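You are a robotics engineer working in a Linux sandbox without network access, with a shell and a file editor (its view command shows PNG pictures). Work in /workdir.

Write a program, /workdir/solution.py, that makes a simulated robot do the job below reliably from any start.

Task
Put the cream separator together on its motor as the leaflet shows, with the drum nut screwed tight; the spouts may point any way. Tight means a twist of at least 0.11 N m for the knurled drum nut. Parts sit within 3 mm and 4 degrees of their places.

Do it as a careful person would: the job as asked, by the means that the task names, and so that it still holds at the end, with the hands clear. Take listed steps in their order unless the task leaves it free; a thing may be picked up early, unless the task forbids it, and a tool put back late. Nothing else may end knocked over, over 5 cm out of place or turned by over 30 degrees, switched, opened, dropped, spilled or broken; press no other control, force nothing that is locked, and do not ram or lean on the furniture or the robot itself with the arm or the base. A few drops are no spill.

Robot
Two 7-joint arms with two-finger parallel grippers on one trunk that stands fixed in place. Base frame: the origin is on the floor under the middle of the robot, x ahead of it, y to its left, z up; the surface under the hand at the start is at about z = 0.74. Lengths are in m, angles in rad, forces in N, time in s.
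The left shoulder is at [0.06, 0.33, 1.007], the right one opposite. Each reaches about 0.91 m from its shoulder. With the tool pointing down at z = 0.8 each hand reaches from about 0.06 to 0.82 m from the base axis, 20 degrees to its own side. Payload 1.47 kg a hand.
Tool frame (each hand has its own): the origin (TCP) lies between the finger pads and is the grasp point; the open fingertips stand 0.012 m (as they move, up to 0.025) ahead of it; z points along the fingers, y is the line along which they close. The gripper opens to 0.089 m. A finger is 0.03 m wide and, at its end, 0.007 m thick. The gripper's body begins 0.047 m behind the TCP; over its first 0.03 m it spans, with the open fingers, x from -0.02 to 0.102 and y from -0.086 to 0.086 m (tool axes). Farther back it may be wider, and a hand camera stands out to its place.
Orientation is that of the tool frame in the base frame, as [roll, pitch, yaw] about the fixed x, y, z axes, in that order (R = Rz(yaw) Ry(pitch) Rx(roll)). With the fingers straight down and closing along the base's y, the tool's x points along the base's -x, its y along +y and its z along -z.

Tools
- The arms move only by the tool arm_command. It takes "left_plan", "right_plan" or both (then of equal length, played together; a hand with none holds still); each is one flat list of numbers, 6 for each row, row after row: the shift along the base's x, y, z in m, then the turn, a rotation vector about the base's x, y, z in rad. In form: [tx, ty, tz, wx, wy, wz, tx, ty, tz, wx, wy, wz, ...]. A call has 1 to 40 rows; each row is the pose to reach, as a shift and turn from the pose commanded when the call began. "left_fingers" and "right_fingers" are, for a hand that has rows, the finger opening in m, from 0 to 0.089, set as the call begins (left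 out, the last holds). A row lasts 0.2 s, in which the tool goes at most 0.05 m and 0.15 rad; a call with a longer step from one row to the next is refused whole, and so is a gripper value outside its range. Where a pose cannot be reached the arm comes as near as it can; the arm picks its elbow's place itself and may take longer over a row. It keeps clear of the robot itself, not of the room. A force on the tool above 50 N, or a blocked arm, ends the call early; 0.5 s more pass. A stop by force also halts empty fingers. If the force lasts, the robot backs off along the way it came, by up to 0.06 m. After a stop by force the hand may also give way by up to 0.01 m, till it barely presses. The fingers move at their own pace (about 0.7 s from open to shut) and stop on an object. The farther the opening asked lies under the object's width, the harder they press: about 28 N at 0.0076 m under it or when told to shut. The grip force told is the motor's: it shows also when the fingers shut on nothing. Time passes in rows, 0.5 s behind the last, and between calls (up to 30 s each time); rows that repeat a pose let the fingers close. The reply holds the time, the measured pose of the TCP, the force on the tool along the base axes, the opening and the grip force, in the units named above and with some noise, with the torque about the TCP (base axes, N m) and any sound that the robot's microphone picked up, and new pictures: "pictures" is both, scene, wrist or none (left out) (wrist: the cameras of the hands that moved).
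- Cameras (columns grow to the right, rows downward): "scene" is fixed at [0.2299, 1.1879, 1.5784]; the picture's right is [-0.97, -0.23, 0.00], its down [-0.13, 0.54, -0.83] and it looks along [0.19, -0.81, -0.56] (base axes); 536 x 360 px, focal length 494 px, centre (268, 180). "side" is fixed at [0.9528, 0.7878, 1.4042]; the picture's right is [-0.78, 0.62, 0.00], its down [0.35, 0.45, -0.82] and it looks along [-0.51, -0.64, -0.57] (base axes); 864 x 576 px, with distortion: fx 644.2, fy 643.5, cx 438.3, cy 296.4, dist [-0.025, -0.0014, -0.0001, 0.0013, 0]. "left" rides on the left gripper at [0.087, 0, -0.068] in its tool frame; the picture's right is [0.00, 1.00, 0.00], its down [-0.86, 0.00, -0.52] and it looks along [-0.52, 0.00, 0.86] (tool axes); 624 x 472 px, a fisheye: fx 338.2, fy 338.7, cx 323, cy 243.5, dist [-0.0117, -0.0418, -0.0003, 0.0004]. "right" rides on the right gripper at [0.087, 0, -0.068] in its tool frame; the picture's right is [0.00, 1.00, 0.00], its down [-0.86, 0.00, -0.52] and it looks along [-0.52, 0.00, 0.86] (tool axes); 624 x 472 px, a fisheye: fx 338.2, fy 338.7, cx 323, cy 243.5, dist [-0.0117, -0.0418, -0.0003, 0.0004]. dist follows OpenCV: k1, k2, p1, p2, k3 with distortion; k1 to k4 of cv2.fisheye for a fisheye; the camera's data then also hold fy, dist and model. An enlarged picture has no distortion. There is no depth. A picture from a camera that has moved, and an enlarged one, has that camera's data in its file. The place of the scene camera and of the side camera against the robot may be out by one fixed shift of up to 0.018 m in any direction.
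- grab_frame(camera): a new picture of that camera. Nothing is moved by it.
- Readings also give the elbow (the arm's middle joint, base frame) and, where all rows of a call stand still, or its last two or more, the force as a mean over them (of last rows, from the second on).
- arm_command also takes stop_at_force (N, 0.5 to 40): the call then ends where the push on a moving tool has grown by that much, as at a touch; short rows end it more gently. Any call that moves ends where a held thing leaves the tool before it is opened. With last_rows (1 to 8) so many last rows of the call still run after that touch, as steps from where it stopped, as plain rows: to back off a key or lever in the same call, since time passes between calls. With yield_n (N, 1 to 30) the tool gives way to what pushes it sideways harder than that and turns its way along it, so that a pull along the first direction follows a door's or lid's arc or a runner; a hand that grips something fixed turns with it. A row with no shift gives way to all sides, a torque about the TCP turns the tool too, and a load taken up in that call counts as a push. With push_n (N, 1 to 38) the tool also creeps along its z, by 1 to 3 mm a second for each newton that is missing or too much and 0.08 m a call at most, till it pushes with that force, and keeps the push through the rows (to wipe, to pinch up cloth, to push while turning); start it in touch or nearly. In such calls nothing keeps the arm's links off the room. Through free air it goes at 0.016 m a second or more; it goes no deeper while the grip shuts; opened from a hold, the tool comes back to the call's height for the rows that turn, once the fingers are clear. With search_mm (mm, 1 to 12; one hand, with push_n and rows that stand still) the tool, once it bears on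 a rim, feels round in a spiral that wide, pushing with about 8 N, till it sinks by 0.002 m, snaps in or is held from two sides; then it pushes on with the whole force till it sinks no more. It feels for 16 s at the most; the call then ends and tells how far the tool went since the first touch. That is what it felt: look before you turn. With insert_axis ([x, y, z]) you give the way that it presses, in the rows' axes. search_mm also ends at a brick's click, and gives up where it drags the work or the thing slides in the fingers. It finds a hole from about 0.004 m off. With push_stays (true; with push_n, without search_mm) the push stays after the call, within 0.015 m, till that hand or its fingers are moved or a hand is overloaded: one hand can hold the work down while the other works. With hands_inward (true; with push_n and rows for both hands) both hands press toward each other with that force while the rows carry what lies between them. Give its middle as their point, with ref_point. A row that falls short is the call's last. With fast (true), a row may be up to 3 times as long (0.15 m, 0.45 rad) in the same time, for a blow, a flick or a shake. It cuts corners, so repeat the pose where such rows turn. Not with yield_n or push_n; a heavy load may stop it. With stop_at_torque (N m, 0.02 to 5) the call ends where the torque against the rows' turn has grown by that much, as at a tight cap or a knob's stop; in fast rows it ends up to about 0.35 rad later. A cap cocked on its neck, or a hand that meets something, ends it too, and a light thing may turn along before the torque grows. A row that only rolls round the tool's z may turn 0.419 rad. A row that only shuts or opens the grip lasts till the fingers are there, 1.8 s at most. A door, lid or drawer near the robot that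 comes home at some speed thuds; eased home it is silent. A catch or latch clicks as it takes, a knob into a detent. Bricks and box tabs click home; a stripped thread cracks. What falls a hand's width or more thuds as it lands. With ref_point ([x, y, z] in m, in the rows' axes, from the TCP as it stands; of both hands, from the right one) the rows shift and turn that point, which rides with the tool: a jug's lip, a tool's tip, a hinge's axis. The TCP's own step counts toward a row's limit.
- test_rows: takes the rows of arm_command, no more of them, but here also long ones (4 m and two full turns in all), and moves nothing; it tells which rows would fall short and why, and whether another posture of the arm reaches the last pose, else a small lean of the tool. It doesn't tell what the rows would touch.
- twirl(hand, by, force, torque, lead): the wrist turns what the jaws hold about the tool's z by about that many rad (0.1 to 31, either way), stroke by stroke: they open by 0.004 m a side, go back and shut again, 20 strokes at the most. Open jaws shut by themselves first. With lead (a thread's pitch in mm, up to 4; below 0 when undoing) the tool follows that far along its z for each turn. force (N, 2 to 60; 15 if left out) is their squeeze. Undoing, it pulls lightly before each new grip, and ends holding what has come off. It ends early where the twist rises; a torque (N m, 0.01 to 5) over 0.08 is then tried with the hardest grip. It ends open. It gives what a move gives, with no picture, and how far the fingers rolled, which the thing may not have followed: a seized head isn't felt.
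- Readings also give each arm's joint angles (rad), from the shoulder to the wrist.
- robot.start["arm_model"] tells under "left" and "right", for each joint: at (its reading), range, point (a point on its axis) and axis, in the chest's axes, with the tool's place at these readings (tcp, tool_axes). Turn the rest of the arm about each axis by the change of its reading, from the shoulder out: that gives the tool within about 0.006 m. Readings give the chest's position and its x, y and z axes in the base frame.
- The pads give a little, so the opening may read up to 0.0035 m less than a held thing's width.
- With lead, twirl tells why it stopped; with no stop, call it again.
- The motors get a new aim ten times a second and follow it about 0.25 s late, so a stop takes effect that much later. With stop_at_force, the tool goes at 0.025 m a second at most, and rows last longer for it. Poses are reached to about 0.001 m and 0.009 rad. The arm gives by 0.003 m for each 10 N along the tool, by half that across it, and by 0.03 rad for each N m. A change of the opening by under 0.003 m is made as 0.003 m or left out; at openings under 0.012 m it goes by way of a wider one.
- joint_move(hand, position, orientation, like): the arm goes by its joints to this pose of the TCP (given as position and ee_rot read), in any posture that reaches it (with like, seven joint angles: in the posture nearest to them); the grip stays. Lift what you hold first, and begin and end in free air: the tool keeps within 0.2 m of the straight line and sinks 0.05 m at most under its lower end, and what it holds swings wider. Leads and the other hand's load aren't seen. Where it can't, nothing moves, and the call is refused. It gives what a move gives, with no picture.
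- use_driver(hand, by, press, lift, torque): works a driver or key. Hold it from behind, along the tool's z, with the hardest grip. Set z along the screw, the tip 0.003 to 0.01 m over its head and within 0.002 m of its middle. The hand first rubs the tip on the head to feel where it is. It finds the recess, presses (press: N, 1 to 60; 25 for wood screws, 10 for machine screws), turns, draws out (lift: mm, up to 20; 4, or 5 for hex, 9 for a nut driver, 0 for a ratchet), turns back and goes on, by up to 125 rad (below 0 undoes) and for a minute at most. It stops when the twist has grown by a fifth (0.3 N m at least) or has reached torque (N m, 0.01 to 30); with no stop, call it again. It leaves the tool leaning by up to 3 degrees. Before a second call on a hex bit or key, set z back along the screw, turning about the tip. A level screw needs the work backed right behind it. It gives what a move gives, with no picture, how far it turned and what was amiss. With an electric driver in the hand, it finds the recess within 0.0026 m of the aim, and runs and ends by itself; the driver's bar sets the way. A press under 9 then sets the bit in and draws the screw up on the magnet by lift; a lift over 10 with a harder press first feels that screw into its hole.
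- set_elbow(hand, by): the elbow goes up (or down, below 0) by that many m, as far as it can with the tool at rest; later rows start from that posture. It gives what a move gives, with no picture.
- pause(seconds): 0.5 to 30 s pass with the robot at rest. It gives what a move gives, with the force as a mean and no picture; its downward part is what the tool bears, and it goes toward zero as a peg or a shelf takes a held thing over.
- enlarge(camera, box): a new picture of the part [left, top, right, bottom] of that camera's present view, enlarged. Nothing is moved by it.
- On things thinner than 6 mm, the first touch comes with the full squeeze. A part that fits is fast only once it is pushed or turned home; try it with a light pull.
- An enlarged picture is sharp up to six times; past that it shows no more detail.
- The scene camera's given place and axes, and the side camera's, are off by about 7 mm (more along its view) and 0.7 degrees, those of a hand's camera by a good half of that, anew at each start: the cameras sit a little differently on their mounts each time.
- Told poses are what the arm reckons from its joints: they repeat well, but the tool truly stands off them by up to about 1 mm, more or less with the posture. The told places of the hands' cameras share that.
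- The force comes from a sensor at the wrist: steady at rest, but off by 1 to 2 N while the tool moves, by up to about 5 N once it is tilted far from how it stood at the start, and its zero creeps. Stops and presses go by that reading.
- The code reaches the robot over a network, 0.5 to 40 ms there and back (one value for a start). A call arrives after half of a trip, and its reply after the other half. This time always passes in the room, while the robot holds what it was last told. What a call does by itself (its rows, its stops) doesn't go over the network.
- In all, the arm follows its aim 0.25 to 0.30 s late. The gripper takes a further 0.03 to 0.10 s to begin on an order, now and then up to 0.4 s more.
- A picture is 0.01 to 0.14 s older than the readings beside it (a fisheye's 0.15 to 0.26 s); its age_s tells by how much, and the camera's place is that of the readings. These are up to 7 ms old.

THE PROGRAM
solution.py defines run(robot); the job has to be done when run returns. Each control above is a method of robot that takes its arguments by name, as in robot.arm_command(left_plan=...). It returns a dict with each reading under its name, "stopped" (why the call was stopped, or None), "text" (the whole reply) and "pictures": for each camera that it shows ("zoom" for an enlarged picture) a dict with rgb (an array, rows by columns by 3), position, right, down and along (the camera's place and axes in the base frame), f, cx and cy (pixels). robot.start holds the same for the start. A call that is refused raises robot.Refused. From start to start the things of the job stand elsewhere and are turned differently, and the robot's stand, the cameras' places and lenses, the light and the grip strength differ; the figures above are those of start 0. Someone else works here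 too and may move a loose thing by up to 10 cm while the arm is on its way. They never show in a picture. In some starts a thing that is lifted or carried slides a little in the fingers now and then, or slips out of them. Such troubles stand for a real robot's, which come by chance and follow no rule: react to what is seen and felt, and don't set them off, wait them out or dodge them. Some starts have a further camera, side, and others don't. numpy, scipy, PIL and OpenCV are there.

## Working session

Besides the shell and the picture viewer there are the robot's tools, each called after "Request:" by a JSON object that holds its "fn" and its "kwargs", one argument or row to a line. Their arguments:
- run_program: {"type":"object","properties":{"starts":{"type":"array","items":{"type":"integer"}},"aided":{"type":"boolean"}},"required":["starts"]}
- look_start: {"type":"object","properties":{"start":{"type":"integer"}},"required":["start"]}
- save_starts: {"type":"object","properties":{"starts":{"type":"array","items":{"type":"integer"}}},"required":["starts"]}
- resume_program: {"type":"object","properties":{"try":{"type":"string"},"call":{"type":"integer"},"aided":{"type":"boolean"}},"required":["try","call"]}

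Start 0 reads:
time: 0.0
left_position: [0.3637, 0.1428, 1.1135]
left_ee_rot: [-3.141, 0.0, 3.14]
left_force: [0.0, 0.0, 0.0]
left_moment: [0.0, 0.0, 0.0]
left_opening: 0.0888
left_grip_force: 0.0
left_joint angles: [0.927, -0.417, -0.284, 2.009, -0.113, 1.536, -2.475]
left_elbow: [0.028, 0.3969, 1.295]
right_position: [0.4274, -0.1777, 1.0725]
right_ee_rot: [-3.142, 0.003, -3.14]
right_force: [0.0, 0.0, 0.0]
right_moment: [0.0, 0.0, 0.0]
right_opening: 0.0888
right_grip_force: 0.0
right_joint angles: [1.454, -0.466, -0.841, 2.012, -0.346, 1.457, -2.435]
right_elbow: [0.0869, -0.434, 1.2839]
chest position: [-0.0001, -0.0, 1.007]
chest axes: [[1.0, 0.0004, 0.0], [-0.0004, 1.0, 0.0], [0.0, 0.0, 1.0]]
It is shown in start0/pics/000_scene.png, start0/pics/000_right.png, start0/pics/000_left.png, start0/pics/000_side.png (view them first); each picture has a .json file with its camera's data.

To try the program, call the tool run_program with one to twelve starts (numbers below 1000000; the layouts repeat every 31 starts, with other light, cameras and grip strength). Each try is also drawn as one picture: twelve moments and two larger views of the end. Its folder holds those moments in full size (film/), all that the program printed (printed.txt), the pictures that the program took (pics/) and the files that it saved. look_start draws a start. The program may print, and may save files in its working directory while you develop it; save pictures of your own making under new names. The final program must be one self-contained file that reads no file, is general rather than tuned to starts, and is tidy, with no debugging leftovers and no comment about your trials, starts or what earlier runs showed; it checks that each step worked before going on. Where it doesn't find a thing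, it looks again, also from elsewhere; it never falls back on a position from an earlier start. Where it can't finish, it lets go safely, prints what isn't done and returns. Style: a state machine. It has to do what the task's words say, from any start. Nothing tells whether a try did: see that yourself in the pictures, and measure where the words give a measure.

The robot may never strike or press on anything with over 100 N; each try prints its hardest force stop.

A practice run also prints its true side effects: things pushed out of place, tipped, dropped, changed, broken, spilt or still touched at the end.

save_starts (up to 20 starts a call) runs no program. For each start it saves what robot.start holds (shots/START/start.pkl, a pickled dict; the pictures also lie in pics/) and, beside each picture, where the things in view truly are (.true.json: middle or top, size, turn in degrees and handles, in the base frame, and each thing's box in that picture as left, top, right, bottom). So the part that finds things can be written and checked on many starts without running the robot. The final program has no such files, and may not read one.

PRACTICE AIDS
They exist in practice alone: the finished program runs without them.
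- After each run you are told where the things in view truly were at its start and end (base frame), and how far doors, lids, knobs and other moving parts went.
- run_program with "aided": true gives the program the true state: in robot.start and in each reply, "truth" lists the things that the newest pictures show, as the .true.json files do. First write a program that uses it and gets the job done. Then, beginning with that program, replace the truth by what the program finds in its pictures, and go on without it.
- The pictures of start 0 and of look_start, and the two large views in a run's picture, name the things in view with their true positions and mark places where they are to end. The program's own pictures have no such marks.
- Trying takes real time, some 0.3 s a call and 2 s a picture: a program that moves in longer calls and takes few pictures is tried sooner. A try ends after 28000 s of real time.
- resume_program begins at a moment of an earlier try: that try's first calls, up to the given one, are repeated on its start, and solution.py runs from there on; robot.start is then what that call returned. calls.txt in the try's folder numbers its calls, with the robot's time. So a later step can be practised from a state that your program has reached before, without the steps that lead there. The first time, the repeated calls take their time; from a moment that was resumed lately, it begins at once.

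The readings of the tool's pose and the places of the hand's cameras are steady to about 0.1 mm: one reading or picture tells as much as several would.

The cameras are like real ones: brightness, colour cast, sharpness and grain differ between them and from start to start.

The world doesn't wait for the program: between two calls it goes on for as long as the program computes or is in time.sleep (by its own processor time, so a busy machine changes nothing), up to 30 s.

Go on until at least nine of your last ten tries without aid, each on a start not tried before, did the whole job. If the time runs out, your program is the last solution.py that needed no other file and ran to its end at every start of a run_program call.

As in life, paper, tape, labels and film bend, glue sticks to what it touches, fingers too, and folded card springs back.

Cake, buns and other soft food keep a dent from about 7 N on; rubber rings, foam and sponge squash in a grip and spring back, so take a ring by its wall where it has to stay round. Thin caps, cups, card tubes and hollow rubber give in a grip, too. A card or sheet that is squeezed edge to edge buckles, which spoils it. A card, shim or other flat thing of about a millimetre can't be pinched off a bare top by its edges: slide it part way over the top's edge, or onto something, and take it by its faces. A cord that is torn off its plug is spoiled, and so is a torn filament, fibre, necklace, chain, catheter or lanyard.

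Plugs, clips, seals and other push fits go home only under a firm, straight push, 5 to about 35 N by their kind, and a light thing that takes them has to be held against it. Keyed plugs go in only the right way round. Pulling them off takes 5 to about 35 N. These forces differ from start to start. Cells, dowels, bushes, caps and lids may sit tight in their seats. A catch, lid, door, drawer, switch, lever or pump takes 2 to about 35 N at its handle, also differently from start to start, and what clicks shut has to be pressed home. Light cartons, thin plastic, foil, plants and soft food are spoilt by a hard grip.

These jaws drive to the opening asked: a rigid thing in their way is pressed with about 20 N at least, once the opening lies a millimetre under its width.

```bash
cd /workdir; ls -laR . | head -50; cat start0/pics/*.json
```

```text
.:
total 16
drwxr-xr-x  4 agent agent 4096 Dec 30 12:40 .
drwxr-xr-x 22 root  root  4096 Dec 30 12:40 ..
drwxr-xr-x  2 agent agent 4096 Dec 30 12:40 pics
drwxr-xr-x  3 agent agent 4096 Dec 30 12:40 start0

./pics:
total 8
drwxr-xr-x 2 agent agent 4096 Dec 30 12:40 .
drwxr-xr-x 4 agent agent 4096 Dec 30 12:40 ..

./start0:
total 12
drwxr-xr-x 3 agent agent 4096 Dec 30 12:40 .
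drwxr-xr-x 4 agent agent 4096 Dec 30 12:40 ..
drwxr-xr-x 2 agent agent 4096 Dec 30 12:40 pics

./start0/pics:
total 1708
drwxr-xr-x 2 agent agent   4096 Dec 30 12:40 .
drwxr-xr-x 3 agent agent   4096 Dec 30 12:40 ..
-rw-r--r-- 1 agent agent    275 Jan  1  1970 000_left.json
-rw-r--r-- 1 agent agent 413115 Jan  1  1970 000_left.png
-rw-r--r-- 1 agent agent    273 Jan  1  1970 000_right.json
-rw-r--r-- 1 agent agent 445251 Jan  1  1970 000_right.png
-rw-r--r-- 1 agent agent    198 Jan  1  1970 000_scene.json
-rw-r--r-- 1 agent agent 273065 Jan  1  1970 000_scene.png
-rw-r--r-- 1 agent agent    275 Jan  1  1970 000_side.json
-rw-r--r-- 1 agent agent 589795 Jan  1  1970 000_side.png
{"position": [0.2759, 0.1435, 1.1815], "right": [0.0011, 1.0, -0.0009], "down": [0.8555, -0.0004, 0.5176], "along": [0.5176, -0.0014, -0.8555], "f": 338.2, "cx": 323.0, "cy": 243.5, "fy": 338.7, "dist": [-0.0117, -0.0418, -0.0003, 0.0004], "model": "fisheye", "age_s": 0.225}{"position": [0.3411, -0.1785, 1.1397], "right": [-0.0022, 1.0, -0.0001], "down": [0.854, 0.0018, 0.5202], "along": [0.5202, 0.0011, -0.854], "f": 338.2, "cx": 323.0, "cy": 243.5, "fy": 338.7, "dist": [-0.0117, -0.0418, -0.0003, 0.0004], "model": "fisheye", "age_s": 0.192}{"position": [0.2299, 1.1879, 1.5784], "right": [-0.9737, -0.228, 0.0], "down": [-0.1271, 0.5427, -0.8303], "along": [0.1893, -0.8084, -0.5573], "f": 494.5, "cx": 268.0, "cy": 180.0, "age_s": 0.077}{"position": [0.9528, 0.7878, 1.4042], "right": [-0.7847, 0.6199, 0.0], "down": [0.354, 0.4481, -0.8209], "along": [-0.5089, -0.6442, -0.571], "f": 644.2, "cx": 438.3, "cy": 296.4, "fy": 643.5, "dist": [-0.025, -0.0014, -0.0001, 0.0013, 0], "model": "radial", "age_s": 0.081}
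```

View /workdir/start0/pics/000_scene.png

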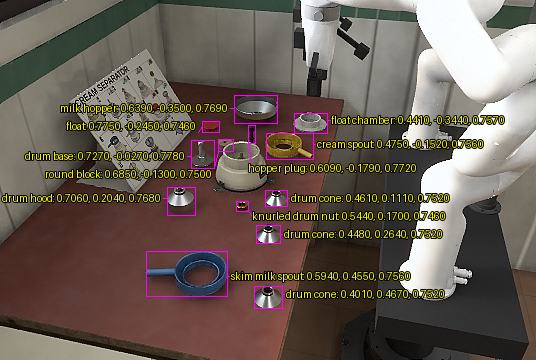

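View /workdir/start0/pics/000_side.png

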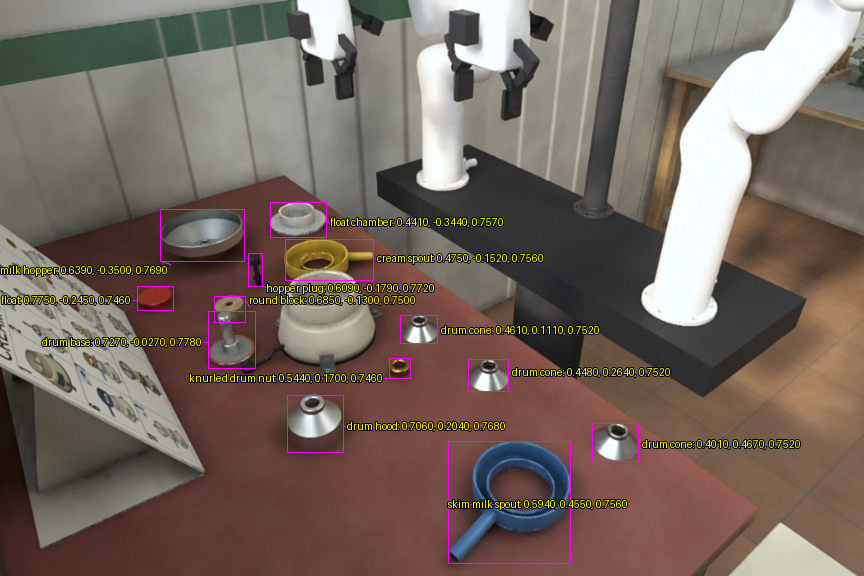

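View /workdir/start0/pics/000_left.png

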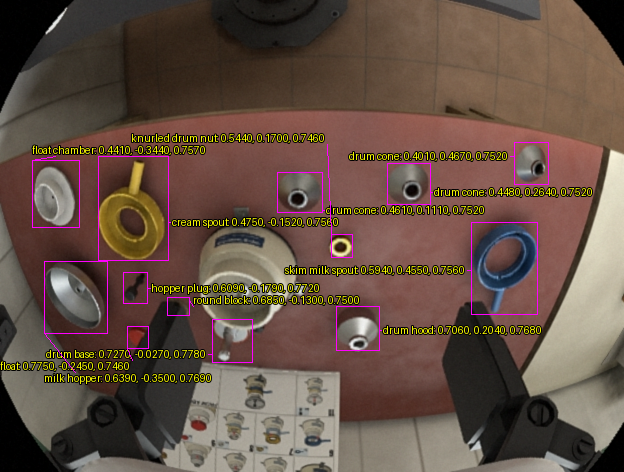

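View /workdir/start0/pics/000_right.png

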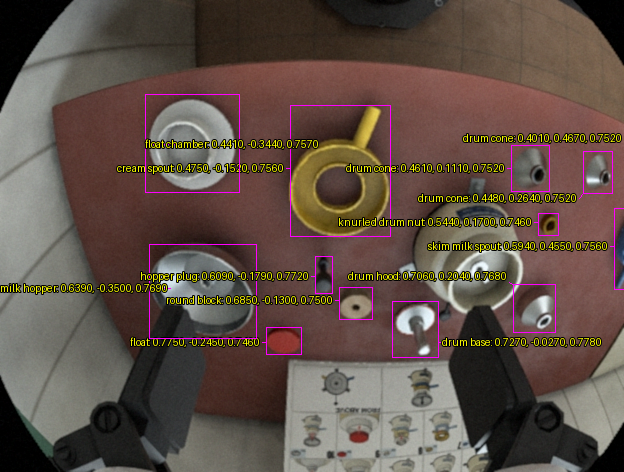

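Request:
{"fn": "save_starts", "kwargs": {
  "starts": [0,1,2,3,4,5,6,7,8,9,10,11,12,13,14,15]
}}

```text
shots/0: start.pkl, pics/000_scene.true.json, pics/000_right.true.json, pics/000_left.true.json, pics/000_side.true.json
shots/1: start.pkl, pics/000_scene.true.json, pics/000_right.true.json, pics/000_left.true.json, pics/000_side.true.json
shots/2: start.pkl, pics/000_scene.true.json, pics/000_right.true.json, pics/000_left.true.json, pics/000_side.true.json
shots/3: start.pkl, pics/000_scene.true.json, pics/000_right.true.json, pics/000_left.true.json, pics/000_side.true.json
shots/4: start.pkl, pics/000_scene.true.json, pics/000_right.true.json, pics/000_left.true.json, pics/000_side.true.json
shots/5: start.pkl, pics/000_scene.true.json, pics/000_right.true.json, pics/000_left.true.json, pics/000_side.true.json
shots/6: start.pkl, pics/000_scene.true.json, pics/000_right.true.json, pics/000_left.true.json, pics/000_side.true.json
shots/7: start.pkl, pics/000_scene.true.json, pics/000_right.true.json, pics/000_left.true.json, pics/000_side.true.json
shots/8: start.pkl, pics/000_scene.true.json, pics/000_right.true.json, pics/000_left.true.json, pics/000_side.true.json
shots/9: start.pkl, pics/000_scene.true.json, pics/000_right.true.json, pics/000_left.true.json, pics/000_side.true.json
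shots/10: start.pkl, pics/000_scene.true.json, pics/000_right.true.json, pics/000_left.true.json, pics/000_side.true.json
shots/11: start.pkl, pics/000_scene.true.json, pics/000_right.true.json, pics/000_left.true.json, pics/000_side.true.json
shots/12: start.pkl, pics/000_scene.true.json, pics/000_right.true.json, pics/000_left.true.json, pics/000_side.true.json
shots/13: start.pkl, pics/000_scene.true.json, pics/000_right.true.json, pics/000_left.true.json, pics/000_side.true.json
shots/14: start.pkl, pics/000_scene.true.json, pics/000_right.true.json, pics/000_left.true.json, pics/000_side.true.json
shots/15: start.pkl, pics/000_scene.true.json, pics/000_right.true.json, pics/000_left.true.json, pics/000_side.true.json
```

```bash
cd /workdir; nproc; free -g; python3 -c "import cv2, scipy, numpy, sys; print(sys.version, cv2.__version__, scipy.__version__, numpy.__version__)"; pip list 2>/dev/null | head -50; ls shots shots/0 shots/0/pics
```

```text
2
               total        used        free      shared  buff/cache   available
Mem:               3           0           3           0           0           3
Swap:              0           0           0
3.13.15 (main, Aug  5 2026, 12:25:43) [GCC 15.3.0] 4.12.0 1.16.1 2.3.5
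shots:
0
1
10
11
12
13
14
15
2
3
4
5
6
7
8
9

shots/0:
pics
start.pkl

shots/0/pics:
000_left.json
000_left.png
000_left.true.json
000_right.json
000_right.png
000_right.true.json
000_scene.json
000_scene.png
000_scene.true.json
000_side.json
000_side.png
000_side.true.json
```

```bash
cd /workdir; cat shots/0/pics/000_scene.true.json; echo; cat shots/0/pics/000_right.true.json; echo; python3 -c "
import pickle
s=pickle.load(open('shots/0/start.pkl','rb'))
for k,v in s.items():
    if k=='pictures':
        for c,p in v.items(): print(c,{a:(b if a!='rgb' else b.shape) for a,b in p.items()})
    else: print(k,v)
"
```

```text
{"time_s": 0.0, "things": [{"name": "drum base", "centre": [0.727, -0.027, 0.778], "size": [0.072, 0.072, 0.076], "yaw": -53.0, "tilt": 0, "foot_top_z": [0.74, 0.815], "box": [191, 140, 214, 168]}, {"name": "drum cone", "centre": [0.448, 0.264, 0.752], "size": [0.061, 0.061, 0.024], "yaw": -35.0, "tilt": 0, "foot_top_z": [0.74, 0.764], "box": [256, 225, 280, 243]}, {"name": "drum cone", "centre": [0.461, 0.111, 0.752], "size": [0.061, 0.061, 0.024], "yaw": 16.0, "tilt": 0, "foot_top_z": [0.74, 0.764], "box": [265, 190, 287, 206]}, {"name": "drum cone", "centre": [0.401, 0.467, 0.752], "size": [0.061, 0.061, 0.024], "yaw": 80.0, "tilt": 0, "foot_top_z": [0.74, 0.764], "box": [254, 286, 282, 308]}, {"name": "drum hood", "centre": [0.706, 0.204, 0.768], "size": [0.071, 0.071, 0.057], "yaw": 34.0, "tilt": 0, "foot_top_z": [0.74, 0.797], "box": [167, 187, 195, 215]}, {"name": "skim milk spout", "centre": [0.594, 0.455, 0.756], "size": [0.184, 0.117, 0.032], "yaw": 10.0, "tilt": 0, "foot_top_z": [0.74, 0.772], "box": [146, 251, 227, 296]}, {"name": "cream spout", "centre": [0.475, -0.152, 0.756], "size": [0.165, 0.117, 0.032], "yaw": 159.0, "tilt": 0, "foot_top_z":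 [0.74, 0.772], "box": [266, 133, 313, 159]}, {"name": "float chamber", "centre": [0.441, -0.344, 0.757], "size": [0.116, 0.116, 0.034], "yaw": -83.0, "tilt": 0, "foot_top_z": [0.74, 0.774], "box": [294, 113, 327, 133]}, {"name": "float", "centre": [0.775, -0.245, 0.746], "size": [0.057, 0.057, 0.013], "yaw": -176.0, "tilt": 0, "foot_top_z": [0.74, 0.753], "box": [202, 121, 219, 132]}, {"name": "milk hopper", "centre": [0.639, -0.35, 0.769], "size": [0.15, 0.15, 0.058], "yaw": -85.0, "tilt": 0, "foot_top_z": [0.74, 0.798], "box": [234, 95, 277, 123]}, {"name": "hopper plug", "centre": [0.609, -0.179, 0.772], "size": [0.022, 0.022, 0.064], "yaw": -76.0, "tilt": 0, "foot_top_z": [0.74, 0.804], "box": [248, 125, 255, 143]}, {"name": "knurled drum nut", "centre": [0.544, 0.17, 0.746], "size": [0.032, 0.03, 0.013], "yaw": 122.0, "tilt": 0, "foot_top_z": [0.74, 0.753], "box": [236, 201, 248, 211]}, {"name": "round block", "centre": [0.685, -0.13, 0.75], "size": [0.048, 0.048, 0.02], "yaw": -90.0, "tilt": 0, "foot_top_z": [0.74, 0.76], "box": [218, 139, 233, 151]}]}
{"time_s": 0.0, "things": [{"name": "drum base", "centre": [0.727, -0.027, 0.778], "size": [0.072, 0.072, 0.076], "yaw": -53.0, "tilt": 0, "foot_top_z": [0.74, 0.815], "box": [392, 301, 438, 357]}, {"name": "drum cone", "centre": [0.448, 0.264, 0.752], "size": [0.061, 0.061, 0.024], "yaw": -35.0, "tilt": 0, "foot_top_z": [0.74, 0.764], "box": [583, 151, 612, 193]}, {"name": "drum cone", "centre": [0.461, 0.111, 0.752], "size": [0.061, 0.061, 0.024], "yaw": 16.0, "tilt": 0, "foot_top_z": [0.74, 0.764], "box": [511, 145, 549, 191]}, {"name": "drum cone", "centre": [0.401, 0.467, 0.752], "size": [0.061, 0.061, 0.024], "yaw": 80.0, "tilt": 0, "foot_top_z": [0.74, 0.764], "box": [640, 146, 662, 185]}, {"name": "drum hood",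 "centre": [0.706, 0.204, 0.768], "size": [0.071, 0.071, 0.057], "yaw": 34.0, "tilt": 0, "foot_top_z": [0.74, 0.797], "box": [513, 284, 555, 332]}, {"name": "skim milk spout", "centre": [0.594, 0.455, 0.756], "size": [0.184, 0.117, 0.032], "yaw": 10.0, "tilt": 0, "foot_top_z": [0.74, 0.772], "box": [614, 208, 650, 289]}, {"name": "cream spout", "centre": [0.475, -0.152, 0.756], "size": [0.165, 0.117, 0.032], "yaw": 159.0, "tilt": 0, "foot_top_z": [0.74, 0.772], "box": [290, 105, 390, 236]}, {"name": "float chamber", "centre": [0.441, -0.344, 0.757], "size": [0.116, 0.116, 0.034], "yaw": -83.0, "tilt": 0, "foot_top_z": [0.74, 0.774], "box": [145, 94, 239, 192]}, {"name": "float", "centre": [0.775, -0.245, 0.746], "size": [0.057, 0.057, 0.013], "yaw": -176.0, "tilt": 0, "foot_top_z": [0.74, 0.753], "box": [266, 327, 301, 354]}, {"name": "milk hopper", "centre": [0.639, -0.35, 0.769], "size": [0.15, 0.15, 0.058], "yaw": -85.0, "tilt": 0, "foot_top_z": [0.74, 0.798], "box": [149, 244, 256, 338]}, {"name": "hopper plug", "centre": [0.609, -0.179, 0.772], "size": [0.022, 0.022, 0.064], "yaw": -76.0, "tilt": 0, "foot_top_z": [0.74, 0.804], "box": [315, 256, 332, 293]}, {"name": "knurled drum nut", "centre": [0.544, 0.17, 0.746], "size": [0.032, 0.03, 0.013], "yaw": 122.0, "tilt": 0, "foot_top_z": [0.74, 0.753], "box": [538, 213, 558, 235]}, {"name": "round block", "centre": [0.685, -0.13, 0.75], "size": [0.048, 0.048, 0.02], "yaw": -90.0, "tilt": 0, "foot_top_z": [0.74, 0.76], "box": [339, 287, 372, 319]}]}
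stopped None
text time: 0.0
left_position: [0.3637, 0.1428, 1.1135]
left_ee_rot: [-3.141, 0.0, 3.14]
left_force: [0.0, 0.0, 0.0]
left_moment: [0.0, 0.0, 0.0]
left_opening: 0.0888
left_grip_force: 0.0
left_joint angles: [0.927, -0.417, -0.284, 2.009, -0.113, 1.536, -2.475]
left_elbow: [0.028, 0.3969, 1.295]
right_position: [0.4274, -0.1777, 1.0725]
right_ee_rot: [-3.142, 0.003, -3.14]
right_force: [0.0, 0.0, 0.0]
right_moment: [0.0, 0.0, 0.0]
right_opening: 0.0888
right_grip_force: 0.0
right_joint angles: [1.454, -0.466, -0.841, 2.012, -0.346, 1.457, -2.435]
right_elbow: [0.0869, -0.434, 1.2839]
chest position: [-0.0001, -0.0, 1.007]
chest axes: [[1.0, 0.0004, 0.0], [-0.0004, 1.0, 0.0], [0.0, 0.0, 1.0]]
time 0.0
left_position [0.3637, 0.1428, 1.1135]
left_ee_rot [-3.141, 0.0, 3.14]
left_force [0.0, 0.0, 0.0]
left_moment [0.0, 0.0, 0.0]
left_opening 0.0888
left_grip_force 0.0
left_joint angles [0.927, -0.417, -0.284, 2.009, -0.113, 1.536, -2.475]
left_elbow [0.028, 0.3969, 1.295]
right_position [0.4274, -0.1777, 1.0725]
right_ee_rot [-3.142, 0.003, -3.14]
right_force [0.0, 0.0, 0.0]
right_moment [0.0, 0.0, 0.0]
right_opening 0.0888
right_grip_force 0.0
right_joint angles [1.454, -0.466, -0.841, 2.012, -0.346, 1.457, -2.435]
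right_elbow [0.0869, -0.434, 1.2839]
chest position [-0.0001, -0.0, 1.007]
chest axes [[1.0, 0.0004, 0.0], [-0.0004, 1.0, 0.0], [0.0, 0.0, 1.0]]
scene {'position': array([0.2299, 1.1879, 1.5784]), 'right': array([-0.9737, -0.228 ,  0.    ]), 'down': array([-0.1271,  0.5427, -0.8303]), 'along': array([ 0.1893, -0.8084, -0.5573]), 'f': 494.5, 'cx': 268.0, 'cy': 180.0, 'age_s': 0.077, 'rgb': (360, 536, 3)}
right {'position': array([ 0.3411, -0.1785,  1.1397]), 'right': array([-2.2e-03,  1.0e+00, -1.0e-04]), 'down': array([0.854 , 0.0018, 0.5202]), 'along': array([ 0.5202,  0.0011, -0.854 ]), 'f': 338.2, 'cx': 323.0, 'cy': 243.5, 'fy': 338.7, 'dist': array([-0.0117, -0.0418, -0.0003,  0.0004]), 'model': 'fisheye', 'age_s': 0.192, 'rgb': (472, 624, 3)}
left {'position': array([0.2759, 0.1435, 1.1815]), 'right': array([ 1.1e-03,  1.0e+00, -9.0e-04]), 'down': array([ 8.555e-01, -4.000e-04,  5.176e-01]), 'along': array([ 0.5176, -0.0014, -0.8555]), 'f': 338.2, 'cx': 323.0, 'cy': 243.5, 'fy': 338.7, 'dist': array([-0.0117, -0.0418, -0.0003,  0.0004]), 'model': 'fisheye', 'age_s': 0.225, 'rgb': (472, 624, 3)}
side {'position': array([0.9528, 0.7878, 1.4042]), 'right': array([-0.7847,  0.6199,  0.    ]), 'down': array([ 0.354 ,  0.4481, -0.8209]), 'along': array([-0.5089, -0.6442, -0.571 ]), 'f': 644.2, 'cx': 438.3, 'cy': 296.4, 'fy': 643.5, 'dist': array([-0.025 , -0.0014, -0.0001,  0.0013,  0.    ]), 'model': 'radial', 'age_s': 0.081, 'rgb': (576, 864, 3)}
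arm_model {'left': {'at': [0.92625, -0.41748, -0.28449, 2.008, -0.11397, 1.53589, -2.47418], 'range': [[-3.05433, 3.05433], [-2.02458, 2.05949], [-3.05433, 3.05433], [-0.05236, 3.15905], [-3.05433, 3.05433], [-1.65806, 3.10669], [-3.05433, 3.05433]], 'point': [[0.06, 0.33, 0.0], [0.06, 0.33, 0.0], [-0.0114, 0.4249, 0.2678], [0.0281, 0.397, 0.2883], [0.3042, 0.19, 0.3534], [0.3042, 0.19, 0.3534], [0.3638, 0.1428, 0.2564]], 'axis': [[0.0, 0.0, -1.0], [0.7994, 0.6009, 0.0], [0.2436, -0.3241, -0.9141], [0.6131, 0.7818, -0.1138], [-0.784, 0.6198, 0.0346], [0.6202, 0.7844, -0.0002], [-0.0002, 0.0003, 1.0]], 'slides': [False, False, False, False, False, False, False], 'tcp': [0.3638, 0.1427, 0.1066], 'tool_axes': [[-1.0, 0.0015, -0.0002], [0.0015, 1.0, -0.0003], [0.0002, -0.0003, -1.0]]}, 'right': {'at': [1.45438, -0.466, -0.84177, 2.01219, -0.34558, 1.45665, -2.43439], 'range': [[-3.05433, 3.05433], [-2.02458, 2.05949], [-3.05433, 3.05433], [-0.05236, 3.15905], [-3.05433, 3.05433], [-1.65806, 3.10669], [-3.05433, 3.05433]], 'point': [[0.06, -0.33, 0.0], [0.06, -0.33, 0.0], [0.0447, -0.4608, 0.2618], [0.0872, -0.4343, 0.2775], [0.3688, -0.2274, 0.312], [0.3688, -0.2274, 0.312], [0.4269, -0.1778, 0.2152]], 'axis': [[0.0, 0.0, 1.0], [-0.9932, 0.1162, 0.0], [-0.0522, -0.4463, 0.8934], [-0.5842, 0.7392, 0.3351], [0.7546, 0.6467, -0.111], [-0.6509, 0.7592, -0.0016], [0.0033, 0.0007, -1.0]], 'slides': [False, False, False, False, False, False, False], 'tcp': [0.4273, -0.1777, 0.0654], 'tool_axes': [[-1.0, -0.0016, -0.0033], [-0.0016, 1.0, 0.0006], [0.0033, 0.0007, -1.0]]}}
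```

Request:
{"fn": "save_starts", "kwargs": {
  "starts": [16,17,18,19,20,21,22,23,24,25,26,27,28,29,30,31]
}}

```text
shots/16: start.pkl, pics/000_scene.true.json, pics/000_right.true.json, pics/000_left.true.json, pics/000_side.true.json
shots/17: start.pkl, pics/000_scene.true.json, pics/000_right.true.json, pics/000_left.true.json, pics/000_side.true.json
shots/18: start.pkl, pics/000_scene.true.json, pics/000_right.true.json, pics/000_left.true.json, pics/000_side.true.json
shots/19: start.pkl, pics/000_scene.true.json, pics/000_right.true.json, pics/000_left.true.json, pics/000_side.true.json
shots/20: start.pkl, pics/000_scene.true.json, pics/000_right.true.json, pics/000_left.true.json, pics/000_side.true.json
shots/21: start.pkl, pics/000_scene.true.json, pics/000_right.true.json, pics/000_left.true.json, pics/000_side.true.json
shots/22: start.pkl, pics/000_scene.true.json, pics/000_right.true.json, pics/000_left.true.json, pics/000_side.true.json
shots/23: start.pkl, pics/000_scene.true.json, pics/000_right.true.json, pics/000_left.true.json, pics/000_side.true.json
shots/24: start.pkl, pics/000_scene.true.json, pics/000_right.true.json, pics/000_left.true.json, pics/000_side.true.json
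shots/25: start.pkl, pics/000_scene.true.json, pics/000_right.true.json, pics/000_left.true.json, pics/000_side.true.json
shots/26: start.pkl, pics/000_scene.true.json, pics/000_right.true.json, pics/000_left.true.json, pics/000_side.true.json
shots/27: start.pkl, pics/000_scene.true.json, pics/000_right.true.json, pics/000_left.true.json, pics/000_side.true.json
shots/28: start.pkl, pics/000_scene.true.json, pics/000_right.true.json, pics/000_left.true.json, pics/000_side.true.json
shots/29: start.pkl, pics/000_scene.true.json, pics/000_right.true.json, pics/000_left.true.json, pics/000_side.true.json
shots/30: start.pkl, pics/000_scene.true.json, pics/000_right.true.json, pics/000_left.true.json, pics/000_side.true.json
shots/31: start.pkl, pics/000_scene.true.json, pics/000_right.true.json, pics/000_left.true.json, pics/000_side.true.json
```

```bash
cd /workdir; cat > tl.py <<'E'
import json,glob,pickle,numpy as np
def truth(s):
    th={}
    for f in sorted(glob.glob(f'shots/{s}/pics/*.true.json')):
        for t in json.load(open(f))['things']:
            th[(t['name'],tuple(t['centre']))]=t
    return list(th.values())
def start(s): return pickle.load(open(f'shots/{s}/start.pkl','rb'))
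E
python3 -c "
from tl import *
for s in range(32):
    st=start(s)
    print('==',s,list(st['pictures']),st['left_position'],st['right_position'],st['chest position'])
    if s<6:
      for t in truth(s): print('   ',t['name'],t['centre'],t['size'],t['yaw'],t['tilt'],t['foot_top_z'], [k for k in t if k not in ('name','centre','size','yaw','tilt','foot_top_z','box')])
"
python3 -c "
from PIL import Image
W=Image.new('RGB',(536*4,360*4))
for s in range(16):
    W.paste(Image.open(f'/workdir/shots/{s}/pics/000_scene.png').resize((536,360)),(536*(s%4),360*(s//4)))
W.save('/workdir/pics/m0.png')
"
```

```text
== 0 ['scene', 'right', 'left', 'side'] [0.3637, 0.1428, 1.1135] [0.4274, -0.1777, 1.0725] [-0.0001, -0.0, 1.007]
    drum base [0.727, -0.027, 0.778] [0.072, 0.072, 0.076] -53.0 0 [0.74, 0.815] []
    drum cone [0.448, 0.264, 0.752] [0.061, 0.061, 0.024] -35.0 0 [0.74, 0.764] []
    drum cone [0.461, 0.111, 0.752] [0.061, 0.061, 0.024] 16.0 0 [0.74, 0.764] []
    drum cone [0.401, 0.467, 0.752] [0.061, 0.061, 0.024] 80.0 0 [0.74, 0.764] []
    drum hood [0.706, 0.204, 0.768] [0.071, 0.071, 0.057] 34.0 0 [0.74, 0.797] []
    skim milk spout [0.594, 0.455, 0.756] [0.184, 0.117, 0.032] 10.0 0 [0.74, 0.772] []
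    cream spout [0.475, -0.152, 0.756] [0.165, 0.117, 0.032] 159.0 0 [0.74, 0.772] []
    float chamber [0.441, -0.344, 0.757] [0.116, 0.116, 0.034] -83.0 0 [0.74, 0.774] []
    float [0.775, -0.245, 0.746] [0.057, 0.057, 0.013] -176.0 0 [0.74, 0.753] []
    milk hopper [0.639, -0.35, 0.769] [0.15, 0.15, 0.058] -85.0 0 [0.74, 0.798] []
    hopper plug [0.609, -0.179, 0.772] [0.022, 0.022, 0.064] -76.0 0 [0.74, 0.804] []
    knurled drum nut [0.544, 0.17, 0.746] [0.032, 0.03, 0.013] 122.0 0 [0.74, 0.753] []
    round block [0.685, -0.13, 0.75] [0.048, 0.048, 0.02] -90.0 0 [0.74, 0.76] []
== 1 ['scene', 'right', 'left', 'side'] [0.4448, 0.1295, 1.0348] [0.4097, -0.2155, 1.0832] [-0.0002, -0.0, 1.0069]
    drum base [0.443, 0.094, 0.778] [0.072, 0.072, 0.076] -78.0 0 [0.74, 0.815] []
    drum cone [0.479, 0.2, 0.752] [0.061, 0.061, 0.024] -176.0 0 [0.74, 0.764] []
    drum cone [0.386, 0.374, 0.752] [0.061, 0.061, 0.024] 33.0 0 [0.74, 0.764] []
    drum cone [0.572, 0.289, 0.752] [0.061, 0.061, 0.024] 100.0 0 [0.74, 0.764] []
    drum hood [0.611, 0.11, 0.768] [0.071, 0.071, 0.057] -175.0 0 [0.74, 0.797] []
    skim milk spout [0.702, 0.293, 0.756] [0.184, 0.117, 0.032] -83.0 0 [0.74, 0.772] []
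    cream spout [0.423, -0.16, 0.756] [0.165, 0.117, 0.032] -92.0 0 [0.74, 0.772] []
    float chamber [0.607, -0.347, 0.757] [0.116, 0.116, 0.034] -11.0 0 [0.74, 0.774] []
    float [0.554, -0.18, 0.746] [0.057, 0.057, 0.013] -125.0 0 [0.74, 0.753] []
    milk hopper [0.801, -0.318, 0.769] [0.15, 0.15, 0.058] -159.0 0 [0.74, 0.798] []
    hopper plug [0.732, 0.054, 0.772] [0.022, 0.022, 0.064] -178.0 0 [0.74, 0.804] []
    knurled drum nut [0.465, 0.315, 0.746] [0.032, 0.03, 0.013] -91.0 0 [0.74, 0.753] []
    round block [0.685, -0.18, 0.75] [0.048, 0.048, 0.02] -90.0 0 [0.74, 0.76] []
== 2 ['scene', 'right', 'left', 'side'] [0.4467, 0.1204, 1.0521] [0.4091, -0.2177, 1.0391] [-0.0, 0.0003, 1.007]
    drum base [0.769, 0.091, 0.778] [0.072, 0.072, 0.076] -65.0 0 [0.74, 0.815] []
    drum cone [0.555, 0.246, 0.752] [0.061, 0.061, 0.024] 179.0 0 [0.74, 0.764] []
    drum cone [0.44, 0.35, 0.752] [0.061, 0.061, 0.024] 20.0 0 [0.74, 0.764] []
    drum cone [0.445, 0.116, 0.752] [0.061, 0.061, 0.024] 3.0 0 [0.74, 0.764] []
    drum hood [0.655, 0.098, 0.768] [0.071, 0.071, 0.057] -100.0 0 [0.74, 0.797] []
    skim milk spout [0.753, 0.25, 0.756] [0.184, 0.117, 0.032] 28.0 0 [0.74, 0.772] []
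    cream spout [0.442, -0.172, 0.756] [0.165, 0.117, 0.032] 80.0 0 [0.74, 0.772] []
    float chamber [0.481, -0.423, 0.757] [0.116, 0.116, 0.034] 2.0 0 [0.74, 0.774] []
    float [0.413, 0.021, 0.746] [0.057, 0.057, 0.013] -93.0 0 [0.74, 0.753] []
    milk hopper [0.672, -0.38, 0.769] [0.15, 0.15, 0.058] -24.0 0 [0.74, 0.798] []
    hopper plug [0.758, -0.062, 0.772] [0.022, 0.022, 0.064] 123.0 0 [0.74, 0.804] []
    knurled drum nut [0.577, 0.33, 0.746] [0.032, 0.03, 0.013] 110.0 0 [0.74, 0.753] []
    round block [0.685, -0.18, 0.75] [0.048, 0.048, 0.02] -90.0 0 [0.74, 0.76] []
== 3 ['scene', 'right', 'left', 'side'] [0.3487, 0.1784, 1.1208] [0.4449, -0.1284, 1.0364] [-0.0, 0.0, 1.0071]
    drum base [0.653, 0.357, 0.778] [0.072, 0.072, 0.076] -170.0 0 [0.74, 0.815] []
    drum cone [0.55, 0.382, 0.752] [0.061, 0.061, 0.024] -175.0 0 [0.74, 0.764] []
    drum cone [0.442, 0.355, 0.752] [0.061, 0.061, 0.024] 18.0 0 [0.74, 0.764] []
    drum cone [0.514, 0.242, 0.752] [0.061, 0.061, 0.024] -132.0 0 [0.74, 0.764] []
    drum hood [0.424, 0.115, 0.768] [0.071, 0.071, 0.057] 116.0 0 [0.74, 0.797] []
    skim milk spout [0.718, 0.546, 0.756] [0.184, 0.117, 0.032] 180.0 0 [0.74, 0.772] []
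    cream spout [0.471, -0.063, 0.756] [0.165, 0.117, 0.032] 175.0 0 [0.74, 0.772] []
    float chamber [0.469, -0.239, 0.757] [0.116, 0.116, 0.034] -91.0 0 [0.74, 0.774] []
    float [0.709, 0.048, 0.746] [0.057, 0.057, 0.013] 164.0 0 [0.74, 0.753] []
    milk hopper [0.666, -0.291, 0.769] [0.15, 0.15, 0.058] -171.0 0 [0.74, 0.798] []
    hopper plug [0.691, 0.269, 0.772] [0.022, 0.022, 0.064] -127.0 0 [0.74, 0.804] []
    knurled drum nut [0.703, 0.218, 0.746] [0.032, 0.03, 0.013] 22.0 0 [0.74, 0.753] []
    round block [0.685, -0.03, 0.75] [0.048, 0.048, 0.02] -90.0 0 [0.74, 0.76] []
== 4 ['scene', 'right', 'left', 'side'] [0.3658, 0.14, 1.1026] [0.3452, -0.1851, 1.1089] [-0.0, -0.0001, 1.0068]
    drum base [0.466, 0.21, 0.778] [0.072, 0.072, 0.076] 107.0 0 [0.74, 0.815] []
    drum cone [0.487, 0.431, 0.752] [0.061, 0.061, 0.024] 176.0 0 [0.74, 0.764] []
    drum cone [0.364, 0.329, 0.752] [0.061, 0.061, 0.024] -102.0 0 [0.74, 0.764] []
    drum cone [0.379, 0.023, 0.752] [0.061, 0.061, 0.024] 117.0 0 [0.74, 0.764] []
    drum hood [0.725, 0.143, 0.768] [0.071, 0.071, 0.057] 145.0 0 [0.74, 0.797] []
    skim milk spout [0.669, 0.371, 0.756] [0.184, 0.117, 0.032] -150.0 0 [0.74, 0.772] []
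    cream spout [0.355, -0.111, 0.756] [0.165, 0.117, 0.032] -168.0 0 [0.74, 0.772] []
    float chamber [0.419, -0.3, 0.757] [0.116, 0.116, 0.034] -29.0 0 [0.74, 0.774] []
    float [0.581, 0.216, 0.746] [0.057, 0.057, 0.013] 169.0 0 [0.74, 0.753] []
    milk hopper [0.6, -0.233, 0.769] [0.15, 0.15, 0.058] -9.0 0 [0.74, 0.798] []
    hopper plug [0.646, -0.012, 0.772] [0.022, 0.022, 0.064] 166.0 0 [0.74, 0.804] []
    knurled drum nut [0.317, 0.406, 0.746] [0.032, 0.03, 0.013] 105.0 0 [0.74, 0.753] []
== 5 ['scene', 'right', 'left', 'side'] [0.3601, 0.1538, 1.0849] [0.3906, -0.2468, 1.0845] [0.0002, 0.0001, 1.007]
    drum base [0.529, 0.164, 0.778] [0.072, 0.072, 0.076] -129.0 0 [0.74, 0.815] []
    drum cone [0.753, 0.127, 0.752] [0.061, 0.061, 0.024] -124.0 0 [0.74, 0.764] []
    drum cone [0.426, -0.017, 0.752] [0.061, 0.061, 0.024] -71.0 0 [0.74, 0.764] []
    drum cone [0.401, 0.17, 0.752] [0.061, 0.061, 0.024] -166.0 0 [0.74, 0.764] []
    drum hood [0.765, 0.02, 0.768] [0.071, 0.071, 0.057] 69.0 0 [0.74, 0.797] []
    skim milk spout [0.614, 0.371, 0.756] [0.184, 0.117, 0.032] -67.0 0 [0.74, 0.772] []
    cream spout [0.476, -0.166, 0.756] [0.165, 0.117, 0.032] -175.0 0 [0.74, 0.772] []
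    float chamber [0.45, -0.374, 0.757] [0.116, 0.116, 0.034] -102.0 0 [0.74, 0.774] []
    float [0.737, -0.102, 0.746] [0.057, 0.057, 0.013] -65.0 0 [0.74, 0.753] []
    milk hopper [0.649, -0.335, 0.769] [0.15, 0.15, 0.058] -180.0 0 [0.74, 0.798] []
    hopper plug [0.779, -0.202, 0.772] [0.022, 0.022, 0.064] 101.0 0 [0.74, 0.804] []
    knurled drum nut [0.427, 0.249, 0.746] [0.032, 0.03, 0.013] -72.0 0 [0.74, 0.753] []
== 6 ['scene', 'right', 'left', 'side'] [0.3489, 0.1766, 1.1222] [0.417, -0.1997, 1.0351] [0.0, -0.0, 1.007]
== 7 ['scene', 'right', 'left', 'side'] [0.4234, 0.1882, 1.0161] [0.4499, -0.1099, 1.0339] [-0.0, 0.0, 1.007]
== 8 ['scene', 'right', 'left', 'side'] [0.4391, 0.3001, 1.0362] [0.3868, -0.0613, 1.1144] [0.0001, -0.0002, 1.0068]
== 9 ['scene', 'right', 'left', 'side'] [0.38, 0.095, 1.0902] [0.4266, -0.1789, 1.0696] [0.0001, 0.0001, 1.007]
== 10 ['scene', 'right', 'left', 'side'] [0.3532, 0.1687, 1.1005] [0.4332, -0.1628, 1.0208] [0.0, 0.0, 1.0069]
== 11 ['scene', 'right', 'left', 'side'] [0.4483, 0.1154, 1.0544] [0.3627, -0.2871, 1.1052] [0.0, 0.0, 1.0071]
== 12 ['scene', 'right', 'left', 'side'] [0.4361, 0.1545, 1.0294] [0.4239, -0.185, 1.0435] [-0.0001, 0.0001, 1.0069]
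== 13 ['scene', 'right', 'left', 'side'] [0.3776, 0.2674, 1.1248] [0.3719, -0.123, 1.0795] [-0.0, -0.0, 1.0071]
== 14 ['scene', 'right', 'left', 'side'] [0.3955, 0.2402, 1.0864] [0.3874, -0.0573, 1.0915] [0.0, 0.0001, 1.0072]
== 15 ['scene', 'right', 'left', 'side'] [0.3549, 0.1653, 1.1105] [0.4251, -0.1831, 1.0829] [-0.0002, 0.0001, 1.007]
== 16 ['scene', 'right', 'left', 'side'] [0.4154, 0.2043, 1.0234] [0.3793, -0.0983, 1.1162] [-0.0, -0.0001, 1.007]
== 17 ['scene', 'right', 'left', 'side'] [0.3892, 0.0418, 1.0728] [0.401, -0.2317, 1.1031] [-0.0001, -0.0001, 1.007]
== 18 ['scene', 'right', 'left', 'side'] [0.3896, 0.2496, 1.12] [0.3881, -0.054, 1.071] [0.0001, -0.0, 1.0069]
== 19 ['scene', 'right', 'left', 'side'] [0.4298, 0.171, 1.06] [0.44, -0.1432, 1.0408] [-0.0001, 0.0001, 1.0069]
== 20 ['scene', 'right', 'left', 'side'] [0.4148, 0.2054, 1.0561] [0.4186, -0.1972, 1.0709] [-0.0001, -0.0, 1.0069]
== 21 ['scene', 'right', 'left', 'side'] [0.4162, 0.3031, 1.0685] [0.443, -0.1336, 1.0604] [-0.0, 0.0002, 1.0069]
== 22 ['scene', 'right', 'left', 'side'] [0.3613, 0.151, 1.1066] [0.3958, -0.24, 1.0485] [-0.0001, 0.0001, 1.007]
== 23 ['scene', 'right', 'left', 'side'] [0.4626, 0.0304, 0.9953] [0.3309, -0.2093, 1.1256] [-0.0002, -0.0, 1.0071]
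== 24 ['scene', 'right', 'left', 'side'] [0.4181, 0.2, 1.0692] [0.4154, -0.2049, 1.0293] [-0.0001, 0.0001, 1.0069]
== 25 ['scene', 'right', 'left', 'side'] [0.4276, 0.3103, 1.0278] [0.3847, -0.0726, 1.1054] [0.0002, 0.0002, 1.007]
== 26 ['scene', 'right', 'left', 'side'] [0.4044, 0.2257, 1.0763] [0.3602, -0.1532, 1.1147] [0.0, 0.0001, 1.0069]
== 27 ['scene', 'right', 'left', 'side'] [0.4043, 0.2255, 1.0417] [0.3847, -0.0726, 1.0891] [-0.0001, -0.0001, 1.0068]
== 28 ['scene', 'right', 'left', 'side'] [0.382, 0.0865, 1.1129] [0.3525, -0.1697, 1.1092] [0.0, -0.0, 1.0068]
== 29 ['scene', 'right', 'left', 'side'] [0.4307, 0.1692, 1.0193] [0.4019, -0.2293, 1.0609] [-0.0001, 0.0001, 1.007]
== 30 ['scene', 'right', 'left', 'side'] [0.3648, 0.1419, 1.1179] [0.373, -0.1198, 1.1132] [0.0001, 0.0002, 1.0069]
== 31 ['scene', 'right', 'left', 'side'] [0.3645, 0.1452, 1.1006] [0.3668, -0.137, 1.0779] [0.0001, 0.0001, 1.0072]
```

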